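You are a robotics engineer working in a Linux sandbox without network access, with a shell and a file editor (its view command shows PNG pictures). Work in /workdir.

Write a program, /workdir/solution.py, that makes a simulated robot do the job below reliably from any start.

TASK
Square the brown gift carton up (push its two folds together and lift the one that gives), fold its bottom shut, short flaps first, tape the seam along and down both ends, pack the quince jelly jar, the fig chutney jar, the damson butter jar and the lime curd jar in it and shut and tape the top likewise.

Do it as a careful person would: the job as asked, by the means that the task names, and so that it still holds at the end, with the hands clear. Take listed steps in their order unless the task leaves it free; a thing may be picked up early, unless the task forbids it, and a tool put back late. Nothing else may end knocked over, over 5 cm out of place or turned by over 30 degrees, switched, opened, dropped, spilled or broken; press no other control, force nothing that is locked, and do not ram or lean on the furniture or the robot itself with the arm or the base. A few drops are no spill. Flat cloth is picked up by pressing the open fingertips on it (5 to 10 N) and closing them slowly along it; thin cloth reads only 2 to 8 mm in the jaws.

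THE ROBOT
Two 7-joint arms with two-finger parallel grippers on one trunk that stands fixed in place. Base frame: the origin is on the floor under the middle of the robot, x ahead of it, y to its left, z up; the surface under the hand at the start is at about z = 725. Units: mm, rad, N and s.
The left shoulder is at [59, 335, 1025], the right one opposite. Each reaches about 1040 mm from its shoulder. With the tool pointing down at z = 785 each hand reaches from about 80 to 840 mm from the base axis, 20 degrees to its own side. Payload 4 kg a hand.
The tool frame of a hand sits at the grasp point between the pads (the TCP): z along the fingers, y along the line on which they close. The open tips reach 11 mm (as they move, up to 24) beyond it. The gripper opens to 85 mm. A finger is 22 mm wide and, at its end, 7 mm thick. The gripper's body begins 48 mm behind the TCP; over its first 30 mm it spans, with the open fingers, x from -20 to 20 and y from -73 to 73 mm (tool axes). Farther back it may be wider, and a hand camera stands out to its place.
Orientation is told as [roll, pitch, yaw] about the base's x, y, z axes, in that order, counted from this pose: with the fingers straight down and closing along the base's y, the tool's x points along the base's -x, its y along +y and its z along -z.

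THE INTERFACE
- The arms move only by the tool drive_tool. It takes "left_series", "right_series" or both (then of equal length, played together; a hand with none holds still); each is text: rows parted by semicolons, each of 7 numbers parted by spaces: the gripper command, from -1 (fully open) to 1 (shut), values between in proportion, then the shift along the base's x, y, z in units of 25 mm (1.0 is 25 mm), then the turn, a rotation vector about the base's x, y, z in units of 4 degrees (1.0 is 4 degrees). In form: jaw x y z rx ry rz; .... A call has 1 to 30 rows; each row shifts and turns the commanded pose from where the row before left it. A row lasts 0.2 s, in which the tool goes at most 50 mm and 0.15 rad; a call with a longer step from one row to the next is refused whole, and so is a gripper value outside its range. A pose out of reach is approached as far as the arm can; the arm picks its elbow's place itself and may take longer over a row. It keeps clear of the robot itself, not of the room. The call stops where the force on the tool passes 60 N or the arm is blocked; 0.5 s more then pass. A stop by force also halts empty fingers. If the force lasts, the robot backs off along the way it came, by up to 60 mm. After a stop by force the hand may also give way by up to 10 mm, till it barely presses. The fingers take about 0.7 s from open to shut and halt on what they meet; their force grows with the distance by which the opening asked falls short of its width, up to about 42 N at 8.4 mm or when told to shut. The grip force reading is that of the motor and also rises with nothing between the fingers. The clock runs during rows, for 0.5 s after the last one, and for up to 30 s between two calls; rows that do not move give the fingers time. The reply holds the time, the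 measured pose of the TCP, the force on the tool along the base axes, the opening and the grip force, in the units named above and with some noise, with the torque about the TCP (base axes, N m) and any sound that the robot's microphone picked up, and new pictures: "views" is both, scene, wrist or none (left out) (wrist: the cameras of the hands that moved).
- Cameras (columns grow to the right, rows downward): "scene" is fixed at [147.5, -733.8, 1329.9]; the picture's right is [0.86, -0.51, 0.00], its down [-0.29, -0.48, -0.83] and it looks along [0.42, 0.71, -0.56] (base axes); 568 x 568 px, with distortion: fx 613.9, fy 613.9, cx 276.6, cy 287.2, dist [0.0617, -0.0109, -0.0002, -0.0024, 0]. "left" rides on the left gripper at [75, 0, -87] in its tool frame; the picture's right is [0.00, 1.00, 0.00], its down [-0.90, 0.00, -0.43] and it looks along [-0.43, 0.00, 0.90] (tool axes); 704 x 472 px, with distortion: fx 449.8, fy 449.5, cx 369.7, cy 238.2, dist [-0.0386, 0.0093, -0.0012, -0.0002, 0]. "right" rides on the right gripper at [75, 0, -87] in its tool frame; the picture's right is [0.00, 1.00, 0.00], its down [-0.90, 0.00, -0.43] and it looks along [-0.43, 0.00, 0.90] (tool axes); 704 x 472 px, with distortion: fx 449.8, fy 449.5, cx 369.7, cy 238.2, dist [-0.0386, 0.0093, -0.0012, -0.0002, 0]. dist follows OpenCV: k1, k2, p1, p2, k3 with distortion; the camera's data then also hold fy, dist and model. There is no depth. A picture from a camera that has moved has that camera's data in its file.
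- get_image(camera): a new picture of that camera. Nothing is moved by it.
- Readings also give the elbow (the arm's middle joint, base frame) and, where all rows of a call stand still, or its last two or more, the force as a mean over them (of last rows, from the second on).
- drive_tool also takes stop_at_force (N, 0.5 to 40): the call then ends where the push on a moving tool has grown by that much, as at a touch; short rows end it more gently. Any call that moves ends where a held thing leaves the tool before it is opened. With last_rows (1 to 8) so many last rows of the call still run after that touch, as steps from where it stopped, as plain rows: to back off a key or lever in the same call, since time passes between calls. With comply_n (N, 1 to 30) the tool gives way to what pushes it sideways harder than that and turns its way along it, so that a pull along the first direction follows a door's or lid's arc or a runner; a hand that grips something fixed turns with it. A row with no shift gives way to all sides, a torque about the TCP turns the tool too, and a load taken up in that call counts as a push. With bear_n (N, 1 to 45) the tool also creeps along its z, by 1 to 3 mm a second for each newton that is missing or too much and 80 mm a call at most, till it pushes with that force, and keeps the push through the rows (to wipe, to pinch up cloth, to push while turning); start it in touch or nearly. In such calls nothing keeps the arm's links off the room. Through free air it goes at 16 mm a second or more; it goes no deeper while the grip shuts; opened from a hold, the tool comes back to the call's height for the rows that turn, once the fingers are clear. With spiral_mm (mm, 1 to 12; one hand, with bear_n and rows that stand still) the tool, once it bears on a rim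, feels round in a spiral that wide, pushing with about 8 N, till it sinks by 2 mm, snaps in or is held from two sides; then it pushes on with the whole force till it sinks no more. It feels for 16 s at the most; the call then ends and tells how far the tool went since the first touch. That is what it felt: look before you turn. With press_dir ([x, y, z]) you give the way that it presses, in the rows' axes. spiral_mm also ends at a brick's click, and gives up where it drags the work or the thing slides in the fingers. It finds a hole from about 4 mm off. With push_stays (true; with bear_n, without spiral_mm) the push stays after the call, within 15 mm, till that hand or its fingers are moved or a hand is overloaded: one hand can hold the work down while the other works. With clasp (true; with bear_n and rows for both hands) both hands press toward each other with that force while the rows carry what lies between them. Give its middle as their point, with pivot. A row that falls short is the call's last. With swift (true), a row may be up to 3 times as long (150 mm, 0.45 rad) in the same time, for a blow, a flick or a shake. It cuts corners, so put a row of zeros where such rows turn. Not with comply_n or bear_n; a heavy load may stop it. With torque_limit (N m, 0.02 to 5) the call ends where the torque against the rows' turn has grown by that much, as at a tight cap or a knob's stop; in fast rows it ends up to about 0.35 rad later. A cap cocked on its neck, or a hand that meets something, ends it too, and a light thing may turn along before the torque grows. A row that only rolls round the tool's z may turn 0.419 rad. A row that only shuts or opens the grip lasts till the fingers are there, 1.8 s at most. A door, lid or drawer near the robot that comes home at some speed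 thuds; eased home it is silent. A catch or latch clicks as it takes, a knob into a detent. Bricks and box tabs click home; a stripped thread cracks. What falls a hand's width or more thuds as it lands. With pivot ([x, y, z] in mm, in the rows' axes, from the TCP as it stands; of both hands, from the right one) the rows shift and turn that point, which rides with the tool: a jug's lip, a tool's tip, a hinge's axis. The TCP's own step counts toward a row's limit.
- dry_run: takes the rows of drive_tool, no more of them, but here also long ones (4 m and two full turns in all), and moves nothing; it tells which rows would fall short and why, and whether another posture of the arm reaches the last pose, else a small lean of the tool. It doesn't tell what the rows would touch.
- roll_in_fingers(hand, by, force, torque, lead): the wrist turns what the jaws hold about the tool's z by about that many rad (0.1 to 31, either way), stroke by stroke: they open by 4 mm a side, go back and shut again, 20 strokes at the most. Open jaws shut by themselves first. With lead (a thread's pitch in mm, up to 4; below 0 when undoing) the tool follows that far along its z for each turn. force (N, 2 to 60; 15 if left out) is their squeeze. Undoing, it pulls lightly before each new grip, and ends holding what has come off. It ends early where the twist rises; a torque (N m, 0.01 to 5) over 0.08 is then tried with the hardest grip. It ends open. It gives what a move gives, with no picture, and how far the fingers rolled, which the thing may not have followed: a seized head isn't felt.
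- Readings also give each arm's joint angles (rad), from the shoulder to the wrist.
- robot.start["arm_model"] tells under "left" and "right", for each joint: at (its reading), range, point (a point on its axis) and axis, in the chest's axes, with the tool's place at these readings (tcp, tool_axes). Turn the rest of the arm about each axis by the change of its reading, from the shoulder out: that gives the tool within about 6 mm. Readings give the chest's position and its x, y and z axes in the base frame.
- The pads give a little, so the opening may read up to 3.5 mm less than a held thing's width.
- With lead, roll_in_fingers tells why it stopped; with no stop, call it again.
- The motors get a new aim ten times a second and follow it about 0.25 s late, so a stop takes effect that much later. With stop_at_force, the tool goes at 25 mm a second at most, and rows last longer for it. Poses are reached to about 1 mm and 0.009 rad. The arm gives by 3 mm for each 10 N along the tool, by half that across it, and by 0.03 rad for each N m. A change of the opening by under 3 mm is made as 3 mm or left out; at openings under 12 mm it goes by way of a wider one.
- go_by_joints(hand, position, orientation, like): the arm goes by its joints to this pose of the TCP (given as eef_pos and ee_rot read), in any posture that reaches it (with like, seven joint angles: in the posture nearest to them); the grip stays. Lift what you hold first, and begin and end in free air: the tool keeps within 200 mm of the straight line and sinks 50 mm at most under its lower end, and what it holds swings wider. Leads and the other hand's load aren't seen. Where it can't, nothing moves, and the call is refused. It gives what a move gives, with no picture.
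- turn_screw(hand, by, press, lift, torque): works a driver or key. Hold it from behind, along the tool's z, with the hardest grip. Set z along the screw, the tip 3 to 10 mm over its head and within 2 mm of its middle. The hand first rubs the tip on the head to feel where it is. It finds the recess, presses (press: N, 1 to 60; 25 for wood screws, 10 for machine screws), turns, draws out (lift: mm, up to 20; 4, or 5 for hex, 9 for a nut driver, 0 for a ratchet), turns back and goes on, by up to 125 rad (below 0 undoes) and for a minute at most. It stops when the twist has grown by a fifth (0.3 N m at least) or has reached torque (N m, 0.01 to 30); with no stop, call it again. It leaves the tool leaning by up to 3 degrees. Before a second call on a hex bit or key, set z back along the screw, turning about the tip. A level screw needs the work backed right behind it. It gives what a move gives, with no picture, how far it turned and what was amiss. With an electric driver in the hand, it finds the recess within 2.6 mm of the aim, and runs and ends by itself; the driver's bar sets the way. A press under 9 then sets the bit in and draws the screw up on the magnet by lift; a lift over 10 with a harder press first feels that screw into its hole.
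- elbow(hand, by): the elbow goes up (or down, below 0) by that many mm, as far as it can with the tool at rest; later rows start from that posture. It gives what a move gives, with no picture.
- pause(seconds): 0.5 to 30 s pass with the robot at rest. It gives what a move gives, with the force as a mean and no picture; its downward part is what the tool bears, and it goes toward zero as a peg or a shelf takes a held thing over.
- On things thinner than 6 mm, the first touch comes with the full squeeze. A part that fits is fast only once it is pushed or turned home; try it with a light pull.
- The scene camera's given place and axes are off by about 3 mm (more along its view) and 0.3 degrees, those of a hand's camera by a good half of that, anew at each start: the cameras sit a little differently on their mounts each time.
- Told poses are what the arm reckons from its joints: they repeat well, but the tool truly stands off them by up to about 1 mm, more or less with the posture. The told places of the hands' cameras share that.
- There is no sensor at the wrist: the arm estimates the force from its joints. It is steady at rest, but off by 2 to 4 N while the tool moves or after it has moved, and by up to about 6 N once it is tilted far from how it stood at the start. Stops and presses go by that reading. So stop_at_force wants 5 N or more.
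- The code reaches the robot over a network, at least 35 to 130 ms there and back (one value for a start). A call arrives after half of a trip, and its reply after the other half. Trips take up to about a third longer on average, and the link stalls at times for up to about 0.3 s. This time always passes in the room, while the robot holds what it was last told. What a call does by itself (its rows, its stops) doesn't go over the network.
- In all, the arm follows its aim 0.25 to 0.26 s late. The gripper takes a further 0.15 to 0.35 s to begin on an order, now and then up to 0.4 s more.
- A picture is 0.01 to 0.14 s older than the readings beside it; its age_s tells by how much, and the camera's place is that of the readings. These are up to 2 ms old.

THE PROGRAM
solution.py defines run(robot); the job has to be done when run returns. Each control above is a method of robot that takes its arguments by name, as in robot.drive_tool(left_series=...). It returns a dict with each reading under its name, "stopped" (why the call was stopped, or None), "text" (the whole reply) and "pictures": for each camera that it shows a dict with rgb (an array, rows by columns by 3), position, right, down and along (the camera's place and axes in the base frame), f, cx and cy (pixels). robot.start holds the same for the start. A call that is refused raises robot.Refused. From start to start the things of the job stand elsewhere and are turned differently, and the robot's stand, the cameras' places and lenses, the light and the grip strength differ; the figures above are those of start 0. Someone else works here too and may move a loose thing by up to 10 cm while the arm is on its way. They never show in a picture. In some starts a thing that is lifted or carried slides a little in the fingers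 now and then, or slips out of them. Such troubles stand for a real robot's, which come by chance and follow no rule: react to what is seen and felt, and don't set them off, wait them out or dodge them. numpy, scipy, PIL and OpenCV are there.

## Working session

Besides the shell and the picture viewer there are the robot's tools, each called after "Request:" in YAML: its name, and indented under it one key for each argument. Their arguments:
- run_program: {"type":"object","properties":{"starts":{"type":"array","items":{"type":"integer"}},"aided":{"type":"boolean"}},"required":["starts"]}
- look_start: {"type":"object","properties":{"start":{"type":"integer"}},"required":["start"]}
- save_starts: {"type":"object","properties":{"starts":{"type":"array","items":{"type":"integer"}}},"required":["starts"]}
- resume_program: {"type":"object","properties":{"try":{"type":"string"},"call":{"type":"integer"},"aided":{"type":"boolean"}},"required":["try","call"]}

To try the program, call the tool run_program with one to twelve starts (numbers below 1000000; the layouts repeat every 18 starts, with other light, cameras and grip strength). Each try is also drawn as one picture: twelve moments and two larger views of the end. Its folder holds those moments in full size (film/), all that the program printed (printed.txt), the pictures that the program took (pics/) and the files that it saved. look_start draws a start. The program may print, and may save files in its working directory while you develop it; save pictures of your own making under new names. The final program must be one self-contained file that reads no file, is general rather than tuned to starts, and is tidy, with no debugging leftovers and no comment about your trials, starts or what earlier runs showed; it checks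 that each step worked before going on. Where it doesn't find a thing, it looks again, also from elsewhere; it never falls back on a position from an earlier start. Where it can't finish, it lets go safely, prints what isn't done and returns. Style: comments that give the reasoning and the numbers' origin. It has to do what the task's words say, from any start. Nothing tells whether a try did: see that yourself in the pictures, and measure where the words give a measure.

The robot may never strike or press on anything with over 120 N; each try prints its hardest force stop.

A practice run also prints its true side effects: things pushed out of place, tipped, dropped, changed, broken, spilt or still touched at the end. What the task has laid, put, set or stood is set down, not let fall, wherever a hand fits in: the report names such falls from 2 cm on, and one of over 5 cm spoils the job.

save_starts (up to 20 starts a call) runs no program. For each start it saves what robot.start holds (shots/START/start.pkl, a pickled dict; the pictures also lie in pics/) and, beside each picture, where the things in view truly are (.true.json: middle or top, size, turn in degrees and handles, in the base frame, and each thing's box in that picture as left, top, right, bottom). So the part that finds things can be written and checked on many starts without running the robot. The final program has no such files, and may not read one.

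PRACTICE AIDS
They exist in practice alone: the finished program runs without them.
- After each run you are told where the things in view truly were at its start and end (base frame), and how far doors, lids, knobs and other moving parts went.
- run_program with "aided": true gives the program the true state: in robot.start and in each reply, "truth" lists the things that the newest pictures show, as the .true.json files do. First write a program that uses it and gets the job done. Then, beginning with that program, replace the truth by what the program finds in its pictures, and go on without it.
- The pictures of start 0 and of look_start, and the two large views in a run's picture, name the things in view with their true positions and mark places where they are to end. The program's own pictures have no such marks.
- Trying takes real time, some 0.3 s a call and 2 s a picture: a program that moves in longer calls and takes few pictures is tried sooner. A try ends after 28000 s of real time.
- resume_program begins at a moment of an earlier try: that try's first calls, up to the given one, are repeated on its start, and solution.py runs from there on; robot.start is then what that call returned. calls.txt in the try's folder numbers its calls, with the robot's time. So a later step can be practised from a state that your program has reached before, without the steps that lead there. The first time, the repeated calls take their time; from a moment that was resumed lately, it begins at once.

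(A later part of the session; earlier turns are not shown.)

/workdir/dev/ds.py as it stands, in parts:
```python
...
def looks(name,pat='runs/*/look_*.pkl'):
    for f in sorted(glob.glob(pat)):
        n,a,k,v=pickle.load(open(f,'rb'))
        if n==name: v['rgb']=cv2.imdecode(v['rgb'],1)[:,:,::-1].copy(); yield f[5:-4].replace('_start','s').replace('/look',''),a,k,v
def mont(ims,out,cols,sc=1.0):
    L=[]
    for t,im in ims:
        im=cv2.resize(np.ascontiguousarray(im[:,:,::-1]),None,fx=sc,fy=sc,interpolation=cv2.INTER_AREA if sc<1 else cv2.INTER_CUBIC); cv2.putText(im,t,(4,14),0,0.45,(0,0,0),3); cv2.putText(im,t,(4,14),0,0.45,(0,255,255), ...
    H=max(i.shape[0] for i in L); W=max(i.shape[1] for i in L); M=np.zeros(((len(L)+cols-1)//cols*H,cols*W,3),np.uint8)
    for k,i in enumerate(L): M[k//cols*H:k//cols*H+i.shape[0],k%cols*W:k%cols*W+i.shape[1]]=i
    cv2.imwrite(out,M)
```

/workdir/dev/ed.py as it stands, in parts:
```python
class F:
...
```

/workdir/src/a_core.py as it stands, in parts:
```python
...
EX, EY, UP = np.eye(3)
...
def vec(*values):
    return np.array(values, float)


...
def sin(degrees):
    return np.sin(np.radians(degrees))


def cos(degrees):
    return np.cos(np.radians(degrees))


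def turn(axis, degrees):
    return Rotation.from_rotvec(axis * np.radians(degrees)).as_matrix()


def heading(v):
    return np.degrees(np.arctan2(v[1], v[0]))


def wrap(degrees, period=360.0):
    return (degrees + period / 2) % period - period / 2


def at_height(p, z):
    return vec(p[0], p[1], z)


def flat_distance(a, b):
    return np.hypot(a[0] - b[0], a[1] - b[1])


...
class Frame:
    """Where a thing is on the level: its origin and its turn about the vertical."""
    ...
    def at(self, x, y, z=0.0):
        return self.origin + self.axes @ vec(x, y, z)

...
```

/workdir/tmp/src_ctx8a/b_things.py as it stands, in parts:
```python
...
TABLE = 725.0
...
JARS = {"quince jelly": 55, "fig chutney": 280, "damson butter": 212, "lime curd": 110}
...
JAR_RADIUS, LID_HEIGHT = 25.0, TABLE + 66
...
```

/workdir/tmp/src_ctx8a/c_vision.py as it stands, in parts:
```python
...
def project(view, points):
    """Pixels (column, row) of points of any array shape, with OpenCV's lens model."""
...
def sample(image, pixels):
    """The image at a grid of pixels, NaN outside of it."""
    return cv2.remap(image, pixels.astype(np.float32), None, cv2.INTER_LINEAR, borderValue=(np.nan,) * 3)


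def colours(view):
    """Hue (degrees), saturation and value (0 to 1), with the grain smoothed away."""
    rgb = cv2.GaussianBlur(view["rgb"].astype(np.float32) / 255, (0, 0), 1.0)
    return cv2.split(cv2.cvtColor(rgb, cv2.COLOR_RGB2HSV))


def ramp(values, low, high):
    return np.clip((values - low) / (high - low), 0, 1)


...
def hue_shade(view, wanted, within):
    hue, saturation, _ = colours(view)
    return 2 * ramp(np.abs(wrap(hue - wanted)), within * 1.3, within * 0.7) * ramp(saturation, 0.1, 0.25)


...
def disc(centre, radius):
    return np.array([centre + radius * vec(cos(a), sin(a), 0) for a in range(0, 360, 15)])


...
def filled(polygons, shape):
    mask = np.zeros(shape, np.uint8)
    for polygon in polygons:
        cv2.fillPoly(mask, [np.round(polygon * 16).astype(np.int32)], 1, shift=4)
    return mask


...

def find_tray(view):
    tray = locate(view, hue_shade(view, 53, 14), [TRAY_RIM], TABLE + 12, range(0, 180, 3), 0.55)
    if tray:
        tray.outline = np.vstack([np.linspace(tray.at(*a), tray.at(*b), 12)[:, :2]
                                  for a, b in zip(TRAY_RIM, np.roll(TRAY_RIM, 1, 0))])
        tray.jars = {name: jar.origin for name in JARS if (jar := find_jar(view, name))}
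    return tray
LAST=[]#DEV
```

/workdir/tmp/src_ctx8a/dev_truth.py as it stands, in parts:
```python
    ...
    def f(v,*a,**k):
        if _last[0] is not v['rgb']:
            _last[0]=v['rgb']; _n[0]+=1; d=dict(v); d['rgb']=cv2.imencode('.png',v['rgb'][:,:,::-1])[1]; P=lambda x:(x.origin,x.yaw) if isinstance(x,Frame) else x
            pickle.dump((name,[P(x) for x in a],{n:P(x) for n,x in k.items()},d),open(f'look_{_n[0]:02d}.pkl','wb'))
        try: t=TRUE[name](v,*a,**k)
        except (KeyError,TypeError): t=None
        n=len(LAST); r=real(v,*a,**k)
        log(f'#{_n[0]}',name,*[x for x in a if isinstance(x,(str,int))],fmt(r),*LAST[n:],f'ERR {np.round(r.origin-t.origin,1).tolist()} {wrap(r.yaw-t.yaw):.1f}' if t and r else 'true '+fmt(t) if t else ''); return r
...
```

Request:
run_program:
  starts: [100,101,102,103]
  aided: true

```text
start 100: the program ran to its end; ended at 362 s after 119 calls; force stops 0; side effects: none; picture: runs/058_start100/film.png
truly, at the start (base frame, mm): brown gift carton middle [510.0, -167.0, 727.0], turned -97.0 degrees; quince jelly jar middle [477.0, 79.0, 760.0], turned 90.0 degrees; brown gift carton inside top [468.0, -162.0, 798.0], turned -97.0 degrees; fig chutney jar middle [459.0, 164.0, 760.0], turned 99.0 degrees; damson butter jar middle [389.0, 61.0, 760.0], turned 108.0 degrees; lime curd jar middle [371.0, 145.0, 760.0], turned 117.0 degrees; yellow jar tray middle [424.0, 112.0, 731.0], turned 102.0 degrees; teal shorts middle [660.0, 363.0, 761.0], its own corners (two of the hem, then the upper outer ends) [[621.0, 315.0, 730.0], [731.0, 335.0, 730.0], [748.0, 312.0, 754.0], [618.0, 272.0, 734.0]], the middle of its top edge [746.0, 355.0, 774.0], 20% lying open; brown gift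 carton back wall middle [494.0, -306.0, 736.0], turned to 178.0 degrees (shut 90.0, open 0.0); brown gift carton left wall middle [513.0, -142.0, 733.0], turned to 2.0 degrees (shut 90.0, open 0.0); brown gift carton back bottom flap middle [410.0, -296.0, 736.0], turned to 0.0 degrees (shut 90.0, open 0.0); brown gift carton left bottom flap middle [433.0, -133.0, 733.0], turned to 0.0 degrees (shut 90.0, open 0.0); shallow washing tub middle [670.0, 365.0, 743.0], turned 0.0 degrees; brown gift carton front bottom flap middle [426.0, -157.0, 727.0], turned to 0.0 degrees (shut 90.0, open 0.0); brown gift carton back top flap middle [577.0, -316.0, 736.0], turned to 0.0 degrees (shut 90.0, open 0.0); brown gift carton left top flap middle [592.0, -151.0, 733.0], turned to 0.0 degrees (shut 90.0, open 0.0)
truly, at the end (base frame, mm): brown gift carton middle [510.0, -169.0, 727.0], turned -96.0 degrees; quince jelly jar middle [380.0, 68.0, 754.0], turned 94.0 degrees; fig chutney jar middle [523.0, 178.0, 759.0], turned 92.0 degrees; damson butter jar middle [398.0, -41.0, 758.0], turned -81.0 degrees; lime curd jar middle [368.0, 149.0, 760.0], turned 117.0 degrees; brown gift carton left bottom flap middle [433.0, -136.0, 733.0], turned to 0.0 degrees (shut 90.0, open 0.0); brown gift carton front bottom flap middle [427.0, -161.0, 727.0], turned to -0.1 degrees (shut 90.0, open 0.0); brown gift carton left wall middle [513.0, -144.0, 733.0], turned to 2.0 degrees (shut 90.0, open 0.0); yellow jar tray middle [424.0, 112.0, 731.0], turned 102.0 degrees; brown gift carton left top flap middle [592.0, -152.0, 733.0], turned to 0.0 degrees (shut 90.0, open 0.0); brown gift carton back bottom flap middle [413.0, -300.0, 736.0], turned to 0.0 degrees (shut 90.0, open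 0.0); brown gift carton front top flap middle [594.0, -178.0, 727.0], turned to 0.0 degrees (shut 90.0, open 0.0); brown gift carton back wall middle [496.0, -308.0, 736.0], turned to 178.0 degrees (shut 90.0, open 0.0); brown gift carton back top flap middle [579.0, -317.0, 736.0], turned to 0.0 degrees (shut 90.0, open 0.0); red tape gun middle [460.0, -570.0, 754.0], turned 15.0 degrees; parcel leaflet middle [832.0, -126.0, 858.0], turned -98.0 degrees
truly, parts that move: brown gift carton back wall turns from 90 (shut) to 0 (open) degrees: 178 at the start, 178 to 178 on the way, 178 at the end; brown gift carton left wall turns from 90 (shut) to 0 (open) degrees: 2 at the start, 2 to 2 on the way, 2 at the end; brown gift carton back bottom flap turns from 90 (shut) to 0 (open) degrees: 0 at the start, 0 to 0 on the way, 0 at the end; brown gift carton left bottom flap turns from 90 (shut) to 0 (open) degrees: 0 at the start, 0 to 0 on the way, 0 at the end; brown gift carton front bottom flap turns from 90 (shut) to 0 (open) degrees: 0 at the start, -0.1 to 0 on the way, -0.1 at the end; brown gift carton back top flap turns from 90 (shut) to 0 (open) degrees: 0 at the start, 0 to 0 on the way, 0 at the end; brown gift carton left top flap turns from 90 (shut) to 0 (open) degrees: 0 at the start, 0 to 0 on the way, 0 at the end; brown gift carton front top flap turns from 90 (shut) to 0 (open) degrees: 0 at the start, 0 to 0 on the way, 0 at the end
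0 quin h21 ([7.0, -1.0], 760.0, 0)
0 fig  h61 ([15.0, 1.0], 760.0, 0)
0 dams h48 ([2.0, 20.0], 760.0, 0)
miss lime curd
1 quin h37 ([-2.0, 2.0], 760.0, 0)
1 fig  h63 ([6.0, 4.0], 760.0, 0)
1 dams h50 ([6.0, -121.0], 758.0, 176)
2 quin h23 ([-30.0, -8.0], 760.0, 0)
2 fig  h69 ([43.0, 9.0], 759.0, 116)
3 quin h64 ([-72.0, -4.0], 754.0, 90)
{'name': 'quince jelly jar', 'centre': [380.0, 68.0, 754.0], 'size': [50.0, 50.0, 62.0], 'yaw': 94.0, 'tilt': 90, 'foot_top_z': [729.0, 779.0]}
{'name': 'fig chutney jar', 'centre': [523.0, 178.0, 759.0], 'size': [50.0, 50.0, 62.0], 'yaw': 92.0, 'tilt': 116, 'foot_top_z': [720.0, 798.0]}
{'name': 'damson butter jar', 'centre': [398.0, -41.0, 758.0], 'size': [50.0, 50.0, 62.0], 'yaw': -81.0, 'tilt': 176, 'foot_top_z': [725.0, 790.0]}

start 101: the program ran to its end; ended at 444 s after 139 calls; force stops 0; side effects: none; picture: runs/058_start101/film.png
truly, at the start (base frame, mm): brown gift carton middle [502.0, -130.0, 727.0], turned -106.0 degrees; quince jelly jar middle [518.0, 156.0, 760.0], turned -74.0 degrees; brown gift carton inside top [461.0, -118.0, 798.0], turned -106.0 degrees; fig chutney jar middle [559.0, 80.0, 760.0], turned -65.0 degrees; damson butter jar middle [598.0, 198.0, 760.0], turned -56.0 degrees; lime curd jar middle [638.0, 123.0, 760.0], turned -47.0 degrees; brown gift carton back wall middle [464.0, -265.0, 736.0], turned to 178.0 degrees (shut 90.0, open 0.0); brown gift carton back top flap middle [545.0, -287.0, 736.0], turned to 0.0 degrees (shut 90.0, open 0.0); brown gift carton right wall middle [458.0, -289.0, 729.0], turned to 2.0 degrees (shut 90.0, open 0.0); brown gift carton right top flap middle [535.0, -310.0, 729.0], turned to -0.0 degrees (shut 90.0, open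 0.0); brown gift carton back bottom flap middle [384.0, -242.0, 736.0], turned to 0.0 degrees (shut 90.0, open 0.0); brown gift carton left wall middle [509.0, -106.0, 733.0], turned to 2.0 degrees (shut 90.0, open 0.0); brown gift carton right bottom flap middle [381.0, -267.0, 729.0], turned to -0.0 degrees (shut 90.0, open 0.0); brown gift carton front top flap middle [583.0, -152.0, 727.0], turned to 0.0 degrees (shut 90.0, open 0.0); brown gift carton left top flap middle [586.0, -127.0, 733.0], turned to 0.0 degrees (shut 90.0, open 0.0); brown gift carton front bottom flap middle [421.0, -107.0, 727.0], turned to 0.0 degrees (shut 90.0, open 0.0)
truly, at the end (base frame, mm): brown gift carton middle [502.0, -130.0, 727.0], turned -106.0 degrees; quince jelly jar middle [557.0, 72.0, 754.0], turned 71.0 degrees; brown gift carton inside top [461.0, -118.0, 798.0], turned -106.0 degrees; fig chutney jar middle [645.0, 132.0, 754.0], turned 66.0 degrees; damson butter jar middle [589.0, 179.0, 754.0], turned -6.0 degrees; lime curd jar middle [735.0, 61.0, 750.0], turned 157.0 degrees; yellow jar tray middle [578.0, 140.0, 731.0], turned -61.0 degrees; brown gift carton left top flap middle [586.0, -127.0, 733.0], turned to 0.0 degrees (shut 90.0, open 0.0); brown gift carton left wall middle [509.0, -106.0, 733.0], turned to 2.0 degrees (shut 90.0, open 0.0); brown gift carton front top flap middle [583.0, -152.0, 727.0], turned to 0.0 degrees (shut 90.0, open 0.0); parcel leaflet middle [842.0, -194.0, 858.0], turned -93.0 degrees; red tape gun middle [473.0, -520.0, 754.0], turned -15.0 degrees; brown gift carton left bottom flap middle [431.0, -84.0, 733.0], turned to 0.0 degrees (shut 90.0, open 0.0); brown gift carton front bottom flap middle [421.0, -107.0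, 727.0], turned to 0.0 degrees (shut 90.0, open 0.0); brown gift carton right top flap middle [535.0, -310.0, 729.0], turned to -0.0 degrees (shut 90.0, open 0.0); brown gift carton back top flap middle [545.0, -287.0, 736.0], turned to 0.0 degrees (shut 90.0, open 0.0)
truly, parts that move: brown gift carton back wall turns from 90 (shut) to 0 (open) degrees: 178 at the start, 178 to 178 on the way, 178 at the end; brown gift carton back top flap turns from 90 (shut) to 0 (open) degrees: 0 at the start, 0 to 0 on the way, 0 at the end; brown gift carton right wall turns from 90 (shut) to 0 (open) degrees: 2 at the start, 2 to 2 on the way, 2 at the end; brown gift carton right top flap turns from 90 (shut) to 0 (open) degrees: -0 at the start, -0 to -0 on the way, -0 at the end; brown gift carton back bottom flap turns from 90 (shut) to 0 (open) degrees: 0 at the start, 0 to 0 on the way, 0 at the end; brown gift carton left wall turns from 90 (shut) to 0 (open) degrees: 2 at the start, 2 to 2 on the way, 2 at the end; brown gift carton right bottom flap turns from 90 (shut) to 0 (open) degrees: -0 at the start, -0 to -0 on the way, -0 at the end; brown gift carton front top flap turns from 90 (shut) to 0 (open) degrees: 0 at the start, 0 to 0 on the way, 0 at the end
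0 quin h24 ([0.0, 1.0], 760.0, 0)
0 fig  h65 ([8.0, -9.0], 760.0, 0)
0 dams h42 ([-4.0, 25.0], 760.0, 0)
0 lime h29 ([1.0, 0.0], 760.0, 0)
1 quin h41 ([69.0, -11.0], 754.0, 90)
1 fig  h46 ([18.0, 0.0], 760.0, 0)
1 dams h55 ([7.0, 0.0], 760.0, 0)
1 lime h68 ([20.0, -59.0], 759.0, 115)
2 fig  h70 ([65.0, 72.0], 754.0, 90)
2 dams h62 ([3.0, 6.0], 760.0, 0)
3 dams h49 ([-15.0, -50.0], 754.0, 90)
{'name': 'quince jelly jar', 'centre': [557.0, 72.0, 754.0], 'size': [50.0, 50.0, 62.0], 'yaw': 71.0, 'tilt': 90, 'foot_top_z': [720.0, 789.0]}
{'name': 'fig chutney jar', 'centre': [645.0, 132.0, 754.0], 'size': [50.0, 50.0, 62.0], 'yaw': 66.0, 'tilt': 90, 'foot_top_z': [719.0, 788.0]}
{'name': 'damson butter jar', 'centre': [589.0, 179.0, 754.0], 'size': [50.0, 50.0, 62.0], 'yaw': -6.0, 'tilt': 90, 'foot_top_z': [724.0, 784.0]}
{'name': 'lime curd jar', 'centre': [735.0, 61.0, 750.0], 'size': [50.0, 50.0, 62.0], 'yaw': 157.0, 'tilt': 90, 'foot_top_z': [717.0, 783.0]}

start 102: the program ran to its end; ended at 336 s after 118 calls; force stops 0; side effects: none; picture: runs/058_start102/film.png
truly, at the start (base frame, mm): brown gift carton middle [588.0, -136.0, 727.0], turned -113.0 degrees; quince jelly jar middle [519.0, 85.0, 760.0], turned 36.0 degrees; brown gift carton inside top [549.0, -120.0, 798.0], turned -113.0 degrees; fig chutney jar middle [577.0, 149.0, 760.0], turned 45.0 degrees; damson butter jar middle [452.0, 145.0, 760.0], turned 54.0 degrees; lime curd jar middle [509.0, 209.0, 760.0], turned 63.0 degrees; brown gift carton back bottom flap middle [456.0, -232.0, 736.0], turned to 0.0 degrees (shut 90.0, open 0.0); brown gift carton back wall middle [533.0, -265.0, 736.0], turned to 178.0 degrees (shut 90.0, open 0.0); brown gift carton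 front bottom flap middle [511.0, -103.0, 727.0], turned to 0.0 degrees (shut 90.0, open 0.0); brown gift carton left bottom flap middle [524.0, -82.0, 733.0], turned to 0.0 degrees (shut 90.0, open 0.0); brown gift carton right bottom flap middle [449.0, -256.0, 729.0], turned to -0.0 degrees (shut 90.0, open 0.0); brown gift carton left wall middle [598.0, -113.0, 733.0], turned to 2.0 degrees (shut 90.0, open 0.0); brown gift carton back top flap middle [610.0, -298.0, 736.0], turned to 0.0 degrees (shut 90.0, open 0.0); brown gift carton front top flap middle [665.0, -169.0, 727.0], turned to 0.0 degrees (shut 90.0, open 0.0); brown gift carton left top flap middle [671.0, -145.0, 733.0], turned to 0.0 degrees (shut 90.0, open 0.0); yellow jar tray middle [514.0, 147.0, 731.0], turned 48.0 degrees
truly, at the end (base frame, mm): brown gift carton middle [588.0, -136.0, 727.0], turned -113.0 degrees; quince jelly jar middle [538.0, 86.0, 760.0], turned 35.0 degrees; brown gift carton inside top [549.0, -120.0, 798.0], turned -113.0 degrees; fig chutney jar middle [593.0, 156.0, 760.0], turned 37.0 degrees; damson butter jar middle [489.0, 73.0, 755.0], turned 23.0 degrees; lime curd jar middle [511.0, 202.0, 760.0], turned 43.0 degrees; yellow jar tray middle [512.0, 145.0, 731.0], turned 48.0 degrees; brown gift carton left bottom flap middle [524.0, -82.0, 733.0], turned to 0.0 degrees (shut 90.0, open 0.0); brown gift carton front bottom flap middle [511.0, -103.0, 727.0], turned to 0.0 degrees (shut 90.0, open 0.0); brown gift carton left wall middle [598.0, -113.0, 733.0], turned to 2.0 degrees (shut 90.0, open 0.0); brown gift carton left top flap middle [671.0, -145.0, 733.0], turned to 0.0 degrees (shut 90.0, open 0.0); brown gift carton back bottom flap middle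 [456.0, -232.0, 736.0], turned to 0.0 degrees (shut 90.0, open 0.0); brown gift carton front top flap middle [665.0, -169.0, 727.0], turned to 0.0 degrees (shut 90.0, open 0.0); red tape gun middle [525.0, -447.0, 754.0], turned -27.0 degrees; brown gift carton right bottom flap middle [449.0, -256.0, 729.0], turned to -0.0 degrees (shut 90.0, open 0.0); brown gift carton back wall middle [533.0, -265.0, 736.0], turned to 178.0 degrees (shut 90.0, open 0.0)
truly, parts that move: brown gift carton back bottom flap turns from 90 (shut) to 0 (open) degrees: 0 at the start, 0 to 0 on the way, 0 at the end; brown gift carton back wall turns from 90 (shut) to 0 (open) degrees: 178 at the start, 178 to 178 on the way, 178 at the end; brown gift carton front bottom flap turns from 90 (shut) to 0 (open) degrees: 0 at the start, 0 to 0 on the way, 0 at the end; brown gift carton left bottom flap turns from 90 (shut) to 0 (open) degrees: 0 at the start, 0 to 0 on the way, 0 at the end; brown gift carton right bottom flap turns from 90 (shut) to 0 (open) degrees: -0 at the start, -0 to -0 on the way, -0 at the end; brown gift carton left wall turns from 90 (shut) to 0 (open) degrees: 2 at the start, 2 to 2 on the way, 2 at the end; brown gift carton back top flap turns from 90 (shut) to 0 (open) degrees: 0 at the start, 0 to 0 on the way, 0 at the end; brown gift carton front top flap turns from 90 (shut) to 0 (open) degrees: 0 at the start, 0 to 0 on the way, 0 at the end
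0 quin h48 ([0.0, -1.0], 760.0, 0)
0 fig  h62 ([-22.0, 3.0], 760.0, 0)
0 dams h60 ([19.0, -85.0], 762.0, 90)
0 lime h49 ([4.0, -17.0], 760.0, 0)
miss quince jelly
1 fig  h39 ([24.0, 3.0], 760.0, 0)
1 lime h54 ([-2.0, 13.0], 760.0, 0)
2 fig  h42 ([12.0, 2.0], 760.0, 0)
2 lime h33 ([0.0, -1.0], 760.0, 0)
3 fig  h66 ([2.0, -1.0], 760.0, 0)
3 lime h59 ([1.0, -1.0], 760.0, 0)
{'name': 'damson butter jar', 'centre': [489.0, 73.0, 755.0], 'size': [50.0, 50.0, 62.0], 'yaw': 23.0, 'tilt': 87, 'foot_top_z': [719.0, 792.0]}

start 103: the program ran to its end; ended at 498 s after 163 calls; force stops 0; side effects: none; picture: runs/058_start103/film.png
truly, at the start (base frame, mm): brown gift carton middle [535.0, -37.0, 727.0], turned -84.0 degrees; quince jelly jar middle [429.0, 274.0, 760.0], turned -110.0 degrees; brown gift carton inside top [493.0, -41.0, 798.0], turned -84.0 degrees; fig chutney jar middle [417.0, 189.0, 760.0], turned -101.0 degrees; damson butter jar middle [518.0, 261.0, 760.0], turned -92.0 degrees; lime curd jar middle [506.0, 176.0, 760.0], turned -83.0 degrees; brown gift carton left bottom flap middle [453.0, -20.0, 733.0], turned to 0.0 degrees (shut 90.0, open 0.0); brown gift carton front bottom flap middle [452.0, -45.0, 727.0], turned to 0.0 degrees (shut 90.0, open 0.0); brown gift carton left wall middle [533.0, -12.0, 733.0], turned to 2.0 degrees (shut 90.0, open 0.0); brown gift carton back bottom flap middle [466.0, -185.0, 736.0], turned to 0.0 degrees (shut 90.0, open 0.0); brown gift carton left top flap middle [612.0, -4.0, 733.0], turned to 0.0 degrees (shut 90.0, open 0.0); brown gift carton back wall middle [549.0, -176.0, 736.0], turned to 178.0 degrees (shut 90.0, open 0.0); brown gift carton front top flap middle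 [618.0, -29.0, 727.0], turned to 0.0 degrees (shut 90.0, open 0.0); brown gift carton back top flap middle [633.0, -168.0, 736.0], turned to 0.0 degrees (shut 90.0, open 0.0); yellow jar tray middle [468.0, 225.0, 731.0], turned -98.0 degrees; red tape gun middle [461.0, -348.0, 754.0], turned 1.0 degrees
truly, at the end (base frame, mm): brown gift carton middle [535.0, -37.0, 727.0], turned -84.0 degrees; quince jelly jar middle [311.0, 243.0, 756.0], turned -66.0 degrees; brown gift carton inside top [493.0, -41.0, 798.0], turned -84.0 degrees; fig chutney jar middle [440.0, 187.0, 760.0], turned -103.0 degrees; damson butter jar middle [526.0, 322.0, 760.0], turned 58.0 degrees; lime curd jar middle [523.0, 247.0, 754.0], turned -15.0 degrees; yellow jar tray middle [468.0, 225.0, 731.0], turned -98.0 degrees; brown gift carton left wall middle [533.0, -12.0, 733.0], turned to 2.0 degrees (shut 90.0, open 0.0); brown gift carton left top flap middle [612.0, -4.0, 733.0], turned to 0.0 degrees (shut 90.0, open 0.0); brown gift carton left bottom flap middle [453.0, -20.0, 733.0], turned to 0.0 degrees (shut 90.0, open 0.0); brown gift carton front top flap middle [618.0, -29.0, 727.0], turned to 0.0 degrees (shut 90.0, open 0.0); brown gift carton front bottom flap middle [452.0, -45.0, 727.0], turned to 0.0 degrees (shut 90.0, open 0.0); red tape gun middle [461.0, -348.0, 754.0], turned 1.0 degrees; teal shorts middle [660.0, 513.0, 761.0], its own corners (two of the hem, then the upper outer ends) [[621.0, 465.0, 730.0], [731.0, 485.0, 730.0], [748.0, 462.0, 754.0], [618.0, 422.0, 734.0]], the middle of its top edge [746.0, 505.0, 774.0], 20% lying open; shallow washing tub middle [670.0, 515.0, 743.0], turned 0.0 degrees; brown gift carton back wall middle [549.0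, -176.0, 736.0], turned to 178.0 degrees (shut 90.0, open 0.0)
truly, parts that move: brown gift carton left bottom flap turns from 90 (shut) to 0 (open) degrees: 0 at the start, 0 to 0 on the way, 0 at the end; brown gift carton front bottom flap turns from 90 (shut) to 0 (open) degrees: 0 at the start, 0 to 0 on the way, 0 at the end; brown gift carton left wall turns from 90 (shut) to 0 (open) degrees: 2 at the start, 2 to 2 on the way, 2 at the end; brown gift carton back bottom flap turns from 90 (shut) to 0 (open) degrees: 0 at the start, 0 to 0 on the way, 0 at the end; brown gift carton left top flap turns from 90 (shut) to 0 (open) degrees: 0 at the start, 0 to 0 on the way, 0 at the end; brown gift carton back wall turns from 90 (shut) to 0 (open) degrees: 178 at the start, 178 to 178 on the way, 178 at the end; brown gift carton front top flap turns from 90 (shut) to 0 (open) degrees: 0 at the start, 0 to 0 on the way, 0 at the end; brown gift carton back top flap turns from 90 (shut) to 0 (open) degrees: 0 at the start, 0 to 0 on the way, 0 at the end
0 quin h61 ([-1.0, -1.0], 760.0, 0)
0 fig  h22 ([0.0, -2.0], 760.0, 0)
0 dams h22 ([-2.0, 0.0], 760.0, 0)
0 lime h43 ([-1.0, 1.0], 760.0, 0)
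1 quin h25 ([1.0, -1.0], 760.0, 0)
1 fig  h20 ([15.0, 8.0], 760.0, 0)
1 dams h63 ([-1.0, 11.0], 760.0, 0)
1 lime h24 ([-1.0, 1.0], 760.0, 0)
2 quin h40 ([4.0, -3.0], 760.0, 0)
2 fig  h52 ([1.0, -4.0], 760.0, 0)
2 dams h34 ([11.0, 50.0], 760.0, 117)
2 lime h29 ([18.0, 70.0], 754.0, 90)
3 quin h56 ([-122.0, -26.0], 756.0, 180)
3 fig  h50 ([7.0, -4.0], 760.0, 0)
{'name': 'quince jelly jar', 'centre': [311.0, 243.0, 756.0], 'size': [50.0, 50.0, 62.0], 'yaw': -66.0, 'tilt': 180, 'foot_top_z': [725.0, 787.0]}
{'name': 'damson butter jar', 'centre': [526.0, 322.0, 760.0], 'size': [50.0, 50.0, 62.0], 'yaw': 58.0, 'tilt': 117, 'foot_top_z': [719.0, 800.0]}
{'name': 'lime curd jar', 'centre': [523.0, 247.0, 754.0], 'size': [50.0, 50.0, 62.0], 'yaw': -15.0, 'tilt': 90, 'foot_top_z': [721.0, 787.0]}
```

```bash
cd /workdir; cat > dev/m1.py <<'E'
exec(open('/workdir/dev/ds.py').read()); exec(open('/workdir/src/a_core.py').read()); exec(open('/workdir/src/b_things.py').read()); exec(open('/workdir/src/c_vision.py').read())
ims=[]
for tag,a,k,v in looks('lying',sys.argv[1]):
    j=v['truth'].get(a[0]+' jar')
    if j and j['tilt'] and 1050<v['position'][2]<1150:
        p=project(v,vec(*j['centre'])).astype(int); im=np.pad(v['rgb'],((80,80),(80,80),(0,0)))[p[1]:p[1]+160,p[0]:p[0]+160]
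        ims.append((f"{a[0][:4]} y{j['yaw']:.0f} t{j['tilt']}",im))
mont(ims,'tmp/m.png',4,2)
E
python dev/m1.py 'runs/058*/look_*.pkl'
```

```text
(no output)
```

View /workdir/tmp/m.png

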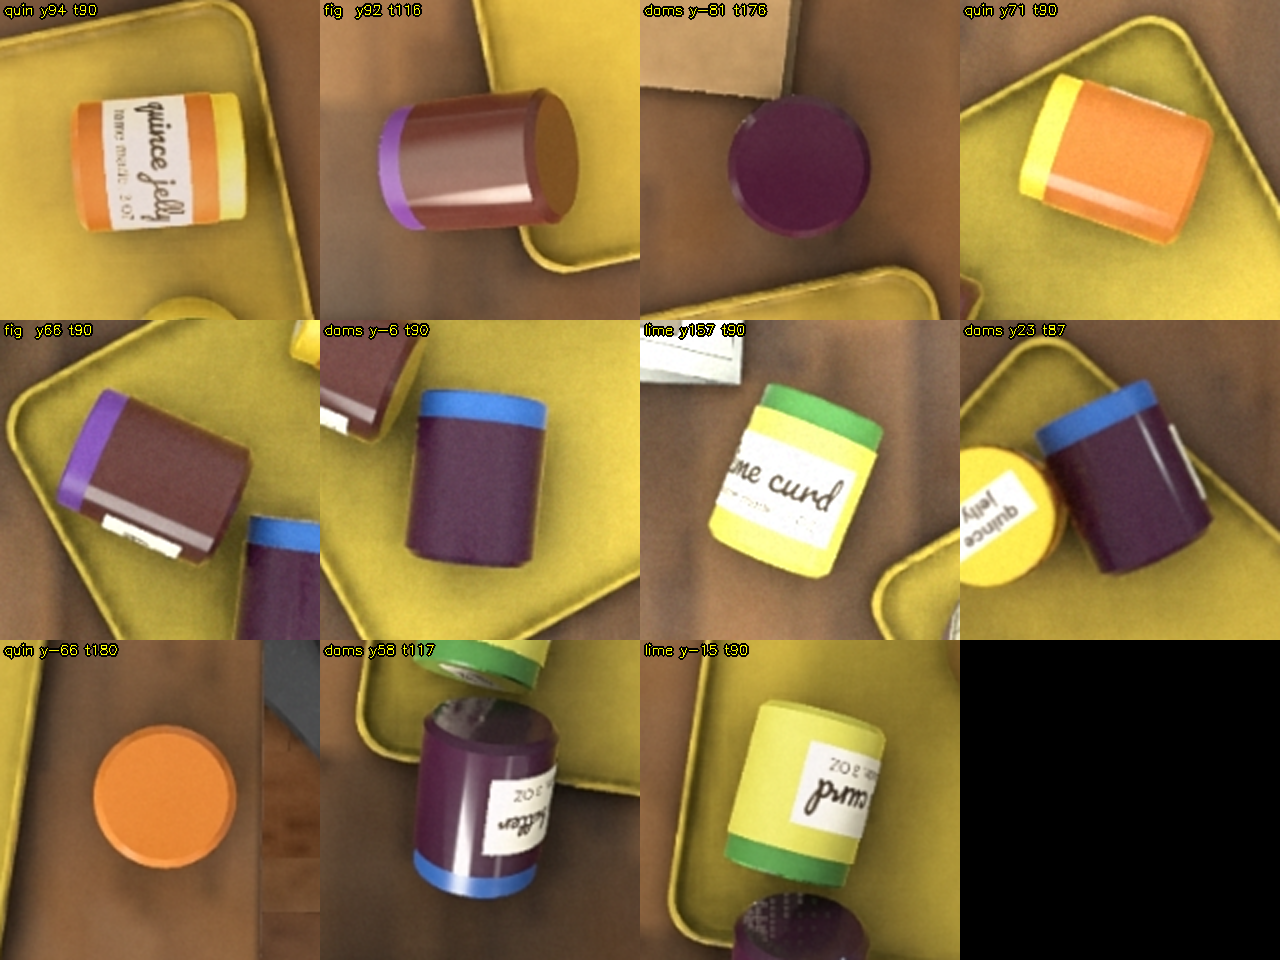

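```bash
cd /workdir; cat > dev/m2.py <<'E'
exec(open('/workdir/dev/ds.py').read()); exec(open('/workdir/src/a_core.py').read()); exec(open('/workdir/src/b_things.py').read()); exec(open('/workdir/src/c_vision.py').read())
def st(v,P):
    h,s,val=(sample(c,project(v,np.array(P))[None])[0] for c in colours(v)); ok=(s>0.25)&np.isfinite(s)
    return '      -      ' if ok.sum()<3 else f"{np.median(wrap(h[ok])):4.0f} {np.median(s[ok]):.2f} {np.median(val[ok]):.2f}".replace('0.','.')
seen=set()
for tag,a,k,v in list(looks('find_tray','runs/05[57]*/look_0*.pkl'))+list(looks('lying','runs/058*/look_01.pkl')):
    T=v['truth']; key=tag.split('_')[0]
    if key in seen or 'yellow jar tray' not in T: continue
    seen.add(key); out=[]
    for n in JARS:
        j=T.get(n+' jar')
        if not j: out.append('-'); continue
        c=vec(*j['centre']); d=heading(vec(*v['position'])-c)
        out.append(st(v,[c+25*vec(cos(d+e),sin(d+e),0)+z*UP for e in range(-50,51,10) for z in(-20,-10,0,10)]))
    t=vec(*T['yellow jar tray']['centre'])
    print(key.ljust(8),' | '.join(out),'| tray',st(v,[t+vec(x,y,-2) for x in(-8,0,8) for y in(-8,0,8)]),'| table',st(v,[t+vec(x,y,-6) for x in range(-60,61,20) for y in(140,150)]))
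for tag,a,k,v in looks('lying','runs/058*/look_*.pkl'):
    j=v['truth'].get(a[0]+' jar')
    if j and j['tilt'] and 1050<v['position'][2]<1150:
        c=vec(*j['centre']); print(tag,a[0],j['tilt'],st(v,[c+vec(x,y,20) for x in range(-16,17,4) for y in range(-16,17,4)]))
E
python dev/m2.py
```

```text
055s0      39 .76 .76 |   30 .46 .56 |   39 .38 .63 |   43 .44 .68 | tray   45 .69 .76 | table   25 .49 .42
055s2      38 .80 .67 |   38 .72 .36 |   41 .42 .49 |   50 .67 .55 | tray   45 .69 .61 | table   26 .51 .44
055s3      38 .77 .71 |   45 .69 .59 |   46 .62 .59 |   86 .51 .63 | tray   48 .65 .73 | table   28 .45 .48
057s31     36 .78 .68 |   45 .68 .53 |   44 .61 .48 |   61 .55 .79 | tray   50 .63 .71 | table   28 .41 .51
057s32     47 .70 .72 |   46 .64 .64 |   46 .31 .65 |   54 .49 .78 | tray   50 .64 .78 | table   29 .45 .51
057s34     41 .48 .73 |   44 .39 .65 |   41 .30 .69 |   47 .36 .67 | tray   48 .58 .84 | table   27 .33 .67
057s35     41 .75 .77 |   45 .71 .56 | -145 .46 .73 |   52 .65 .76 | tray   48 .65 .77 | table   28 .46 .50
057s66     46 .65 .64 |   45 .65 .52 |   50 .29 .62 |   54 .42 .68 | tray   50 .61 .73 | table   29 .38 .44
057s69     35 .78 .82 |   45 .66 .64 |   42 .62 .54 |   59 .35 .96 | tray   48 .57 .90 | table   29 .39 .69
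057s73     39 .73 .65 |  -68 .49 .57 |   45 .62 .53 |   47 .62 .62 | tray   47 .63 .72 | table   25 .41 .45
057s76     35 .80 .67 |   43 .70 .53 |   43 .55 .51 |   74 .52 .65 | tray   48 .66 .75 | table   26 .45 .46
057s77     38 .59 .81 |   33 .37 .56 |   34 .32 .62 |   44 .36 .69 | tray   44 .65 .68 | table   25 .44 .45
057s78     35 .77 .74 |   41 .60 .69 |   38 .46 .65 |   50 .36 .70 | tray   46 .68 .68 | table   27 .41 .60
058s100    40 .53 .87 |   36 .44 .64 |   38 .35 .79 |   45 .44 .85 | tray   44 .69 .77 | table   27 .48 .62
058s101    44 .59 .72 |   48 .60 .58 |   45 .31 .62 |   49 .50 .62 | tray   49 .65 .79 | table   28 .43 .43
058s102    45 .59 .87 |   41 .56 .71 |   44 .33 .85 |   50 .46 .92 | tray   49 .60 .99 | table   26 .41 .65
058s103    35 .80 .68 |   42 .68 .55 |   42 .44 .50 |   65 .53 .67 | tray   48 .66 .71 | table   27 .43 .46
058s100_11 quince jelly 90   28 .68 .89
058s100_13 fig chutney 116   15 .35 .57
058s100_15 damson butter 176  -27 .58 .32
058s101_13 quince jelly 90   29 .69 1.00
058s101_15 fig chutney 90    6 .40 .44
058s101_17 damson butter 90  -39 .34 .37
058s101_19 lime curd 90   60 .38 1.00
058s102_12 damson butter 87  -36 .41 .30
058s103_16 quince jelly 180   27 .76 .91
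058s103_18 damson butter 117  -35 .37 .36
058s103_20 lime curd 90   57 .51 .94
```

```bash
cd /workdir; cat > tmp/e4.py <<'E'
exec(open('/workdir/dev/ed.py').read())
r=F('b_things.py')
r('''# Where each jar goes in the carton''','''# The colour of what is in each: its hue, how far from that it may be, and its least chroma.
CONTENTS = {"quince jelly": (26, 12, 0.43), "fig chutney": (2, 17, 0.08),
            "damson butter": (322, 22, 0.06), "lime curd": (65, 12, 0.2)}
# Where each jar goes in the carton''')
r('JAR_RADIUS, LID_HEIGHT = 25.0, TABLE + 66','JAR_RADIUS, JAR_LENGTH, LID_HEIGHT = 25.0, 62.0, TABLE + 66  # the height when in the tray')
r=F('c_vision.py')
r('''def find_tray(view):''','''def find_fallen(view, name, standing):
    """The frame of a jar that lies or stands on its lid, with x from its body toward its lid."""
    hue, saturation, value = colours(view)
    wanted, within, chroma = CONTENTS[name]
    contents = (ramp(np.abs(wrap(hue - wanted)), within * 1.2, within * 0.8)
                * ramp(saturation * value, chroma * 0.8, chroma * 1.2))
    contents[filled([project(view, disc(lid, 30)) for lid in standing], hue.shape) > 0] = 0
    white = ramp(saturation, 0.25, 0.15) * ramp(value, 0.55, 0.7)
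    # The table beside the carton, in cells of 2 mm at the height of a lying jar's axis.
    ground = np.moveaxis(np.mgrid[290:790:2, -280:480:2], 0, -1)
    ground = np.dstack([ground, np.full(ground.shape[:2], TABLE + 29)])
    contents, white = (np.nan_to_num(sample(image, project(view, ground))) for image in (contents, white))
    contents = cv2.morphologyEx(contents, cv2.MORPH_OPEN, np.ones((3, 3)))
    body = np.maximum(contents, white * cv2.dilate(contents, np.ones((17, 17))))  # with its label
    blob = (cv2.blur(body, (23, 23)) - cv2.blur(body, (57, 57))) * (cv2.blur(contents, (27, 27)) > 0.2)
    LAST.append(round(float(blob.max()),2))#DEV
    if blob.max() < 0.45:
        return None
    centre = ground[np.unravel_index(blob.argmax(), blob.shape)]
    for _ in range(3):
        centre = np.average(ground, (0, 1), body * (np.linalg.norm(ground - centre, axis=2) < 40))
    # The lid shows as a band 9 mm wide. A yellow one is told from the tray by being lighter.
    lid = hue_shade(view, JARS[name], 14 if name == "quince jelly" else 28) * value
    band = np.array([(x, y, np.sqrt(JAR_RADIUS ** 2 - y ** 2)) for x in (28, 31, 34) for y in range(-20, 21, 5)])
    yaws = np.arange(0, 360, 5)
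    seen = np.nan_to_num(sample(lid, project(view, np.array([centre + band @ turn(UP, yaw).T for yaw in yaws]))))
    seen = np.maximum(seen.mean(1) - (seen.mean(1).max() + np.percentile(seen.mean(1), 85)) / 2, 0) + 1e-9
    yaw = heading((seen @ cos(yaws), seen @ sin(yaws)))
    return Frame(Frame(centre, yaw).at(4, 0), yaw)


def find_tray(view):''')
E
python tmp/e4.py; cat > dev/tf.py <<'E'
exec(open('/workdir/dev/ds.py').read()); exec(open('/workdir/src/a_core.py').read()); exec(open('/workdir/src/b_things.py').read()); exec(open('/workdir/src/c_vision.py').read())
V=len(sys.argv)>2; bad=[]; n=0
for kind in('lying','find_tray','find_fallen'):
  for tag,a,k,v in looks(kind,sys.argv[1]):
    T=v['truth']
    if not T: continue
    st={m:at_height(T[m+' jar']['centre'],LID_HEIGHT) for m in JARS if m+' jar' in T and T[m+' jar'].get('tilt',0)<20}
    for name in JARS:
        j=T.get(name+' jar'); LAST.clear(); f=find_fallen(v,name,[p for m,p in st.items() if m!=name]); n+=1
        if j and name not in st:
            e=None if f is None else np.round(f.origin-j['centre'])[:2]; dy=None if f is None else round(wrap(f.yaw-j['yaw']+90))
            ok=f is not None and np.hypot(*e)<7 and (j['tilt']>150 or abs(dy)<12)
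            if V or not ok: print(tag,name[:4],'tilt',j['tilt'],LAST,e,dy,'off',round(flat_distance(v['position'],j['centre'])),'z',round(v['position'][2]))
        elif f is not None: print(tag,name[:4],'FALSE',LAST,np.round(f.origin),'standing at',st.get(name))
print(n)
E
python dev/tf.py 'runs/058*/look_*.pkl' v | head -90
```

```text
058s100_07 dams tilt 176 [0.62] [-6. -7.] -6 off 155 z 1301
058s100_08 dams tilt 176 [0.62] [-6. -6.] -6 off 155 z 1300
058s100_09 fig  tilt 116 [0.76] [11. -0.] -39 off 120 z 1300
058s100_09 dams tilt 176 [0.62] [-5. -6.] -6 off 154 z 1300
058s100_10 quin tilt 90 [0.59] [1. 1.] 180 off 62 z 1300
058s100_10 fig  tilt 116 [0.76] [11. -0.] -40 off 119 z 1300
058s100_10 dams tilt 176 [0.61] [-6. -6.] -6 off 156 z 1300
058s100_11 quin tilt 90 [0.62] [3. 1.] -180 off 1 z 1100
058s100_11 fig  tilt 116 [0.25] None None off 181 z 1100
058s100_11 dams tilt 176 [0.69] [-2. -9.] -6 off 110 z 1100
058s100_12 quin tilt 90 [0.65] [-1.  3.] -180 off 1 z 1000
058s100_12 fig  tilt 116 [0.57] [-3. -3.] -44 off 180 z 1000
058s100_12 dams tilt 176 [0.6] [-5. -4.] -6 off 110 z 1000
058s100_13 quin tilt 90 [0.65] [ 1. -0.] 174 off 181 z 1100
058s100_13 fig  tilt 116 [0.74] [8. 1.] 5 off 1 z 1100
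058s100_13 dams tilt 176 [0.0] None None off 252 z 1100
058s100_14 quin tilt 90 [0.0] None None off 180 z 1001
058s100_14 fig  tilt 116 [0.71] [5. 4.] 5 off 0 z 1001
058s100_14 dams tilt 176 [0.0] None None off 252 z 1001
058s100_15 quin tilt 90 [0.61] [3. 3.] -178 off 110 z 1100
058s100_15 fig  tilt 116 [0.0] None None off 252 z 1100
058s100_15 dams tilt 176 [0.74] [-3.  2.] -6 off 0 z 1100
058s100_16 quin tilt 90 [0.59] [-1. -1.] -171 off 110 z 1000
058s100_16 fig  tilt 116 [0.0] None None off 252 z 1000
058s100_16 dams tilt 176 [0.76] [-7.  5.] -6 off 0 z 1000
058s101_06 quin tilt 90 [0.7] [ 0. -2.] -179 off 11 z 1301
058s101_07 quin tilt 90 [0.69] [ 1. -2.] -179 off 11 z 1301
058s101_08 quin tilt 90 [0.7] [ 1. -2.] -179 off 11 z 1299
058s101_09 quin tilt 90 [0.69] [ 0. -1.] 179 off 27 z 1299
058s101_09 lime tilt 115 [0.72] [ 5. -3.] -40 off 111 z 1299
058s101_10 quin tilt 90 [0.71] [ 0. -3.] 179 off 38 z 1299
058s101_10 fig  tilt 90 [0.7] [ 6. -2.] -4 off 70 z 1299
058s101_10 lime tilt 90 [0.73] [ 3. -1.] 177 off 174 z 1299
058s101_11 quin tilt 90 [0.71] [ 1. -2.] 179 off 19 z 1300
058s101_11 fig  tilt 90 [0.71] [ 6. -2.] -3 off 67 z 1300
058s101_11 lime tilt 90 [0.72] [ 3. -1.] 177 off 175 z 1300
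058s101_12 quin tilt 90 [0.75] [ 0. -2.] 1 off 71 z 1300
058s101_12 fig  tilt 90 [0.72] [ 5. -2.] -5 off 66 z 1300
058s101_12 dams tilt 90 [0.73] [3. 1.] 0 off 40 z 1300
058s101_12 lime tilt 90 [0.72] [ 3. -1.] 177 off 174 z 1300
058s101_13 quin tilt 90 [0.74] [-0. -1.] 1 off 0 z 1100
058s101_13 fig  tilt 90 [0.73] [ 6. -1.] -17 off 107 z 1100
058s101_13 dams tilt 90 [0.75] [4. 8.] -4 off 112 z 1100
058s101_13 lime tilt 90 [0.72] [4. 2.] 174 off 178 z 1100
058s101_14 quin tilt 90 [0.74] [-3.  1.] 0 off 1 z 1000
058s101_14 fig  tilt 90 [0.73] [ 5. -0.] -23 off 107 z 1000
058s101_14 dams tilt 90 [0.54] [2. 2.] -2 off 112 z 1000
058s101_14 lime tilt 90 [0.58] [-11.   4.] 177 off 178 z 1000
058s101_15 quin tilt 90 [0.76] [-5. -3.] -36 off 107 z 1099
058s101_15 fig  tilt 90 [0.72] [ 3. -0.] 0 off 1 z 1099
058s101_15 dams tilt 90 [0.76] [2. 3.] 2 off 73 z 1099
058s101_15 lime tilt 90 [0.7] [ 2. -1.] 173 off 114 z 1099
058s101_16 quin tilt 90 [0.37] None None off 106 z 1001
058s101_16 fig  tilt 90 [0.72] [-0.  1.] 0 off 1 z 1001
058s101_16 dams tilt 90 [0.77] [-1.  6.] 3 off 74 z 1001
058s101_16 lime tilt 90 [0.39] None None off 114 z 1001
058s101_17 quin tilt 90 [0.74] [-0. -3.] 2 off 112 z 1099
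058s101_17 fig  tilt 90 [0.73] [ 7. -2.] 3 off 73 z 1099
058s101_17 dams tilt 90 [0.76] [ 3. -0.] -1 off 0 z 1099
058s101_17 lime tilt 90 [0.69] [ 2. -2.] 168 off 188 z 1099
058s101_18 quin tilt 90 [0.74] [-3.  1.] 14 off 110 z 1000
058s101_18 fig  tilt 90 [0.73] [ 3. -5.] -47 off 72 z 1000
058s101_18 dams tilt 90 [0.76] [1. 1.] -1 off 1 z 1000
058s101_18 lime tilt 90 [0.0] None None off 187 z 1000
058s101_19 quin tilt 90 [0.75] [-14.   7.] 116 off 178 z 1100
058s101_19 fig  tilt 90 [0.71] [-2.  4.] -2 off 115 z 1100
058s101_19 dams tilt 90 [0.0] None None off 188 z 1100
058s101_19 lime tilt 90 [0.7] [ 4. -0.] -180 off 2 z 1100
058s101_20 quin tilt 90 [0.76] [-14.   7.] 130 off 110 z 1044
058s101_20 fig  tilt 90 [0.71] [-2.  3.] -2 off 33 z 1044
058s101_20 dams tilt 90 [0.77] [-1.  7.] 6 off 105 z 1044
058s101_20 lime tilt 90 [0.69] [0. 1.] 176 off 85 z 1044
058s102_04 dams tilt 90 [0.72] [-2. -5.] 11 off 98 z 1300
058s102_04 lime FALSE [0.7] [432. 152. 754.] standing at [509. 209. 791.]
058s102_05 dams tilt 90 [0.72] [-2. -5.] 11 off 98 z 1301
058s102_06 dams tilt 87 [0.66] [-4. -3.] 6 off 78 z 1300
058s102_07 dams tilt 87 [0.66] [-3. -2.] 6 off 79 z 1300
058s102_08 dams tilt 87 [0.66] [-3. -2.] 7 off 79 z 1301
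058s102_08 lime FALSE [0.65] [428. 149. 754.] standing at [510. 204. 791.]
058s102_09 dams tilt 87 [0.66] [-3. -2.] 7 off 79 z 1300
058s102_09 lime FALSE [0.68] [428. 149. 754.] standing at [510. 203. 791.]
058s102_10 dams tilt 87 [0.66] [-2. -3.] 6 off 78 z 1301
058s102_10 lime FALSE [0.58] [429. 146. 754.] standing at [510. 203. 791.]
058s102_11 dams tilt 87 [0.65] [-2. -2.] 7 off 78 z 1300
058s102_12 dams tilt 87 [0.66] [-5.  1.] 3 off 1 z 1101
058s102_13 dams tilt 87 [0.71] [-2.  4.] 3 off 1 z 999
058s102_13 lime FALSE [0.69] [433. 144. 754.] standing at [511. 202. 791.]
058s103_12 dams tilt 117 [0.64] [2. 8.] 155 off 113 z 1300
058s103_13 dams tilt 117 [0.67] [1. 4.] 130 off 112 z 1299
058s103_13 lime tilt 90 [0.61] [-0. -4.] 178 off 59 z 1299
```

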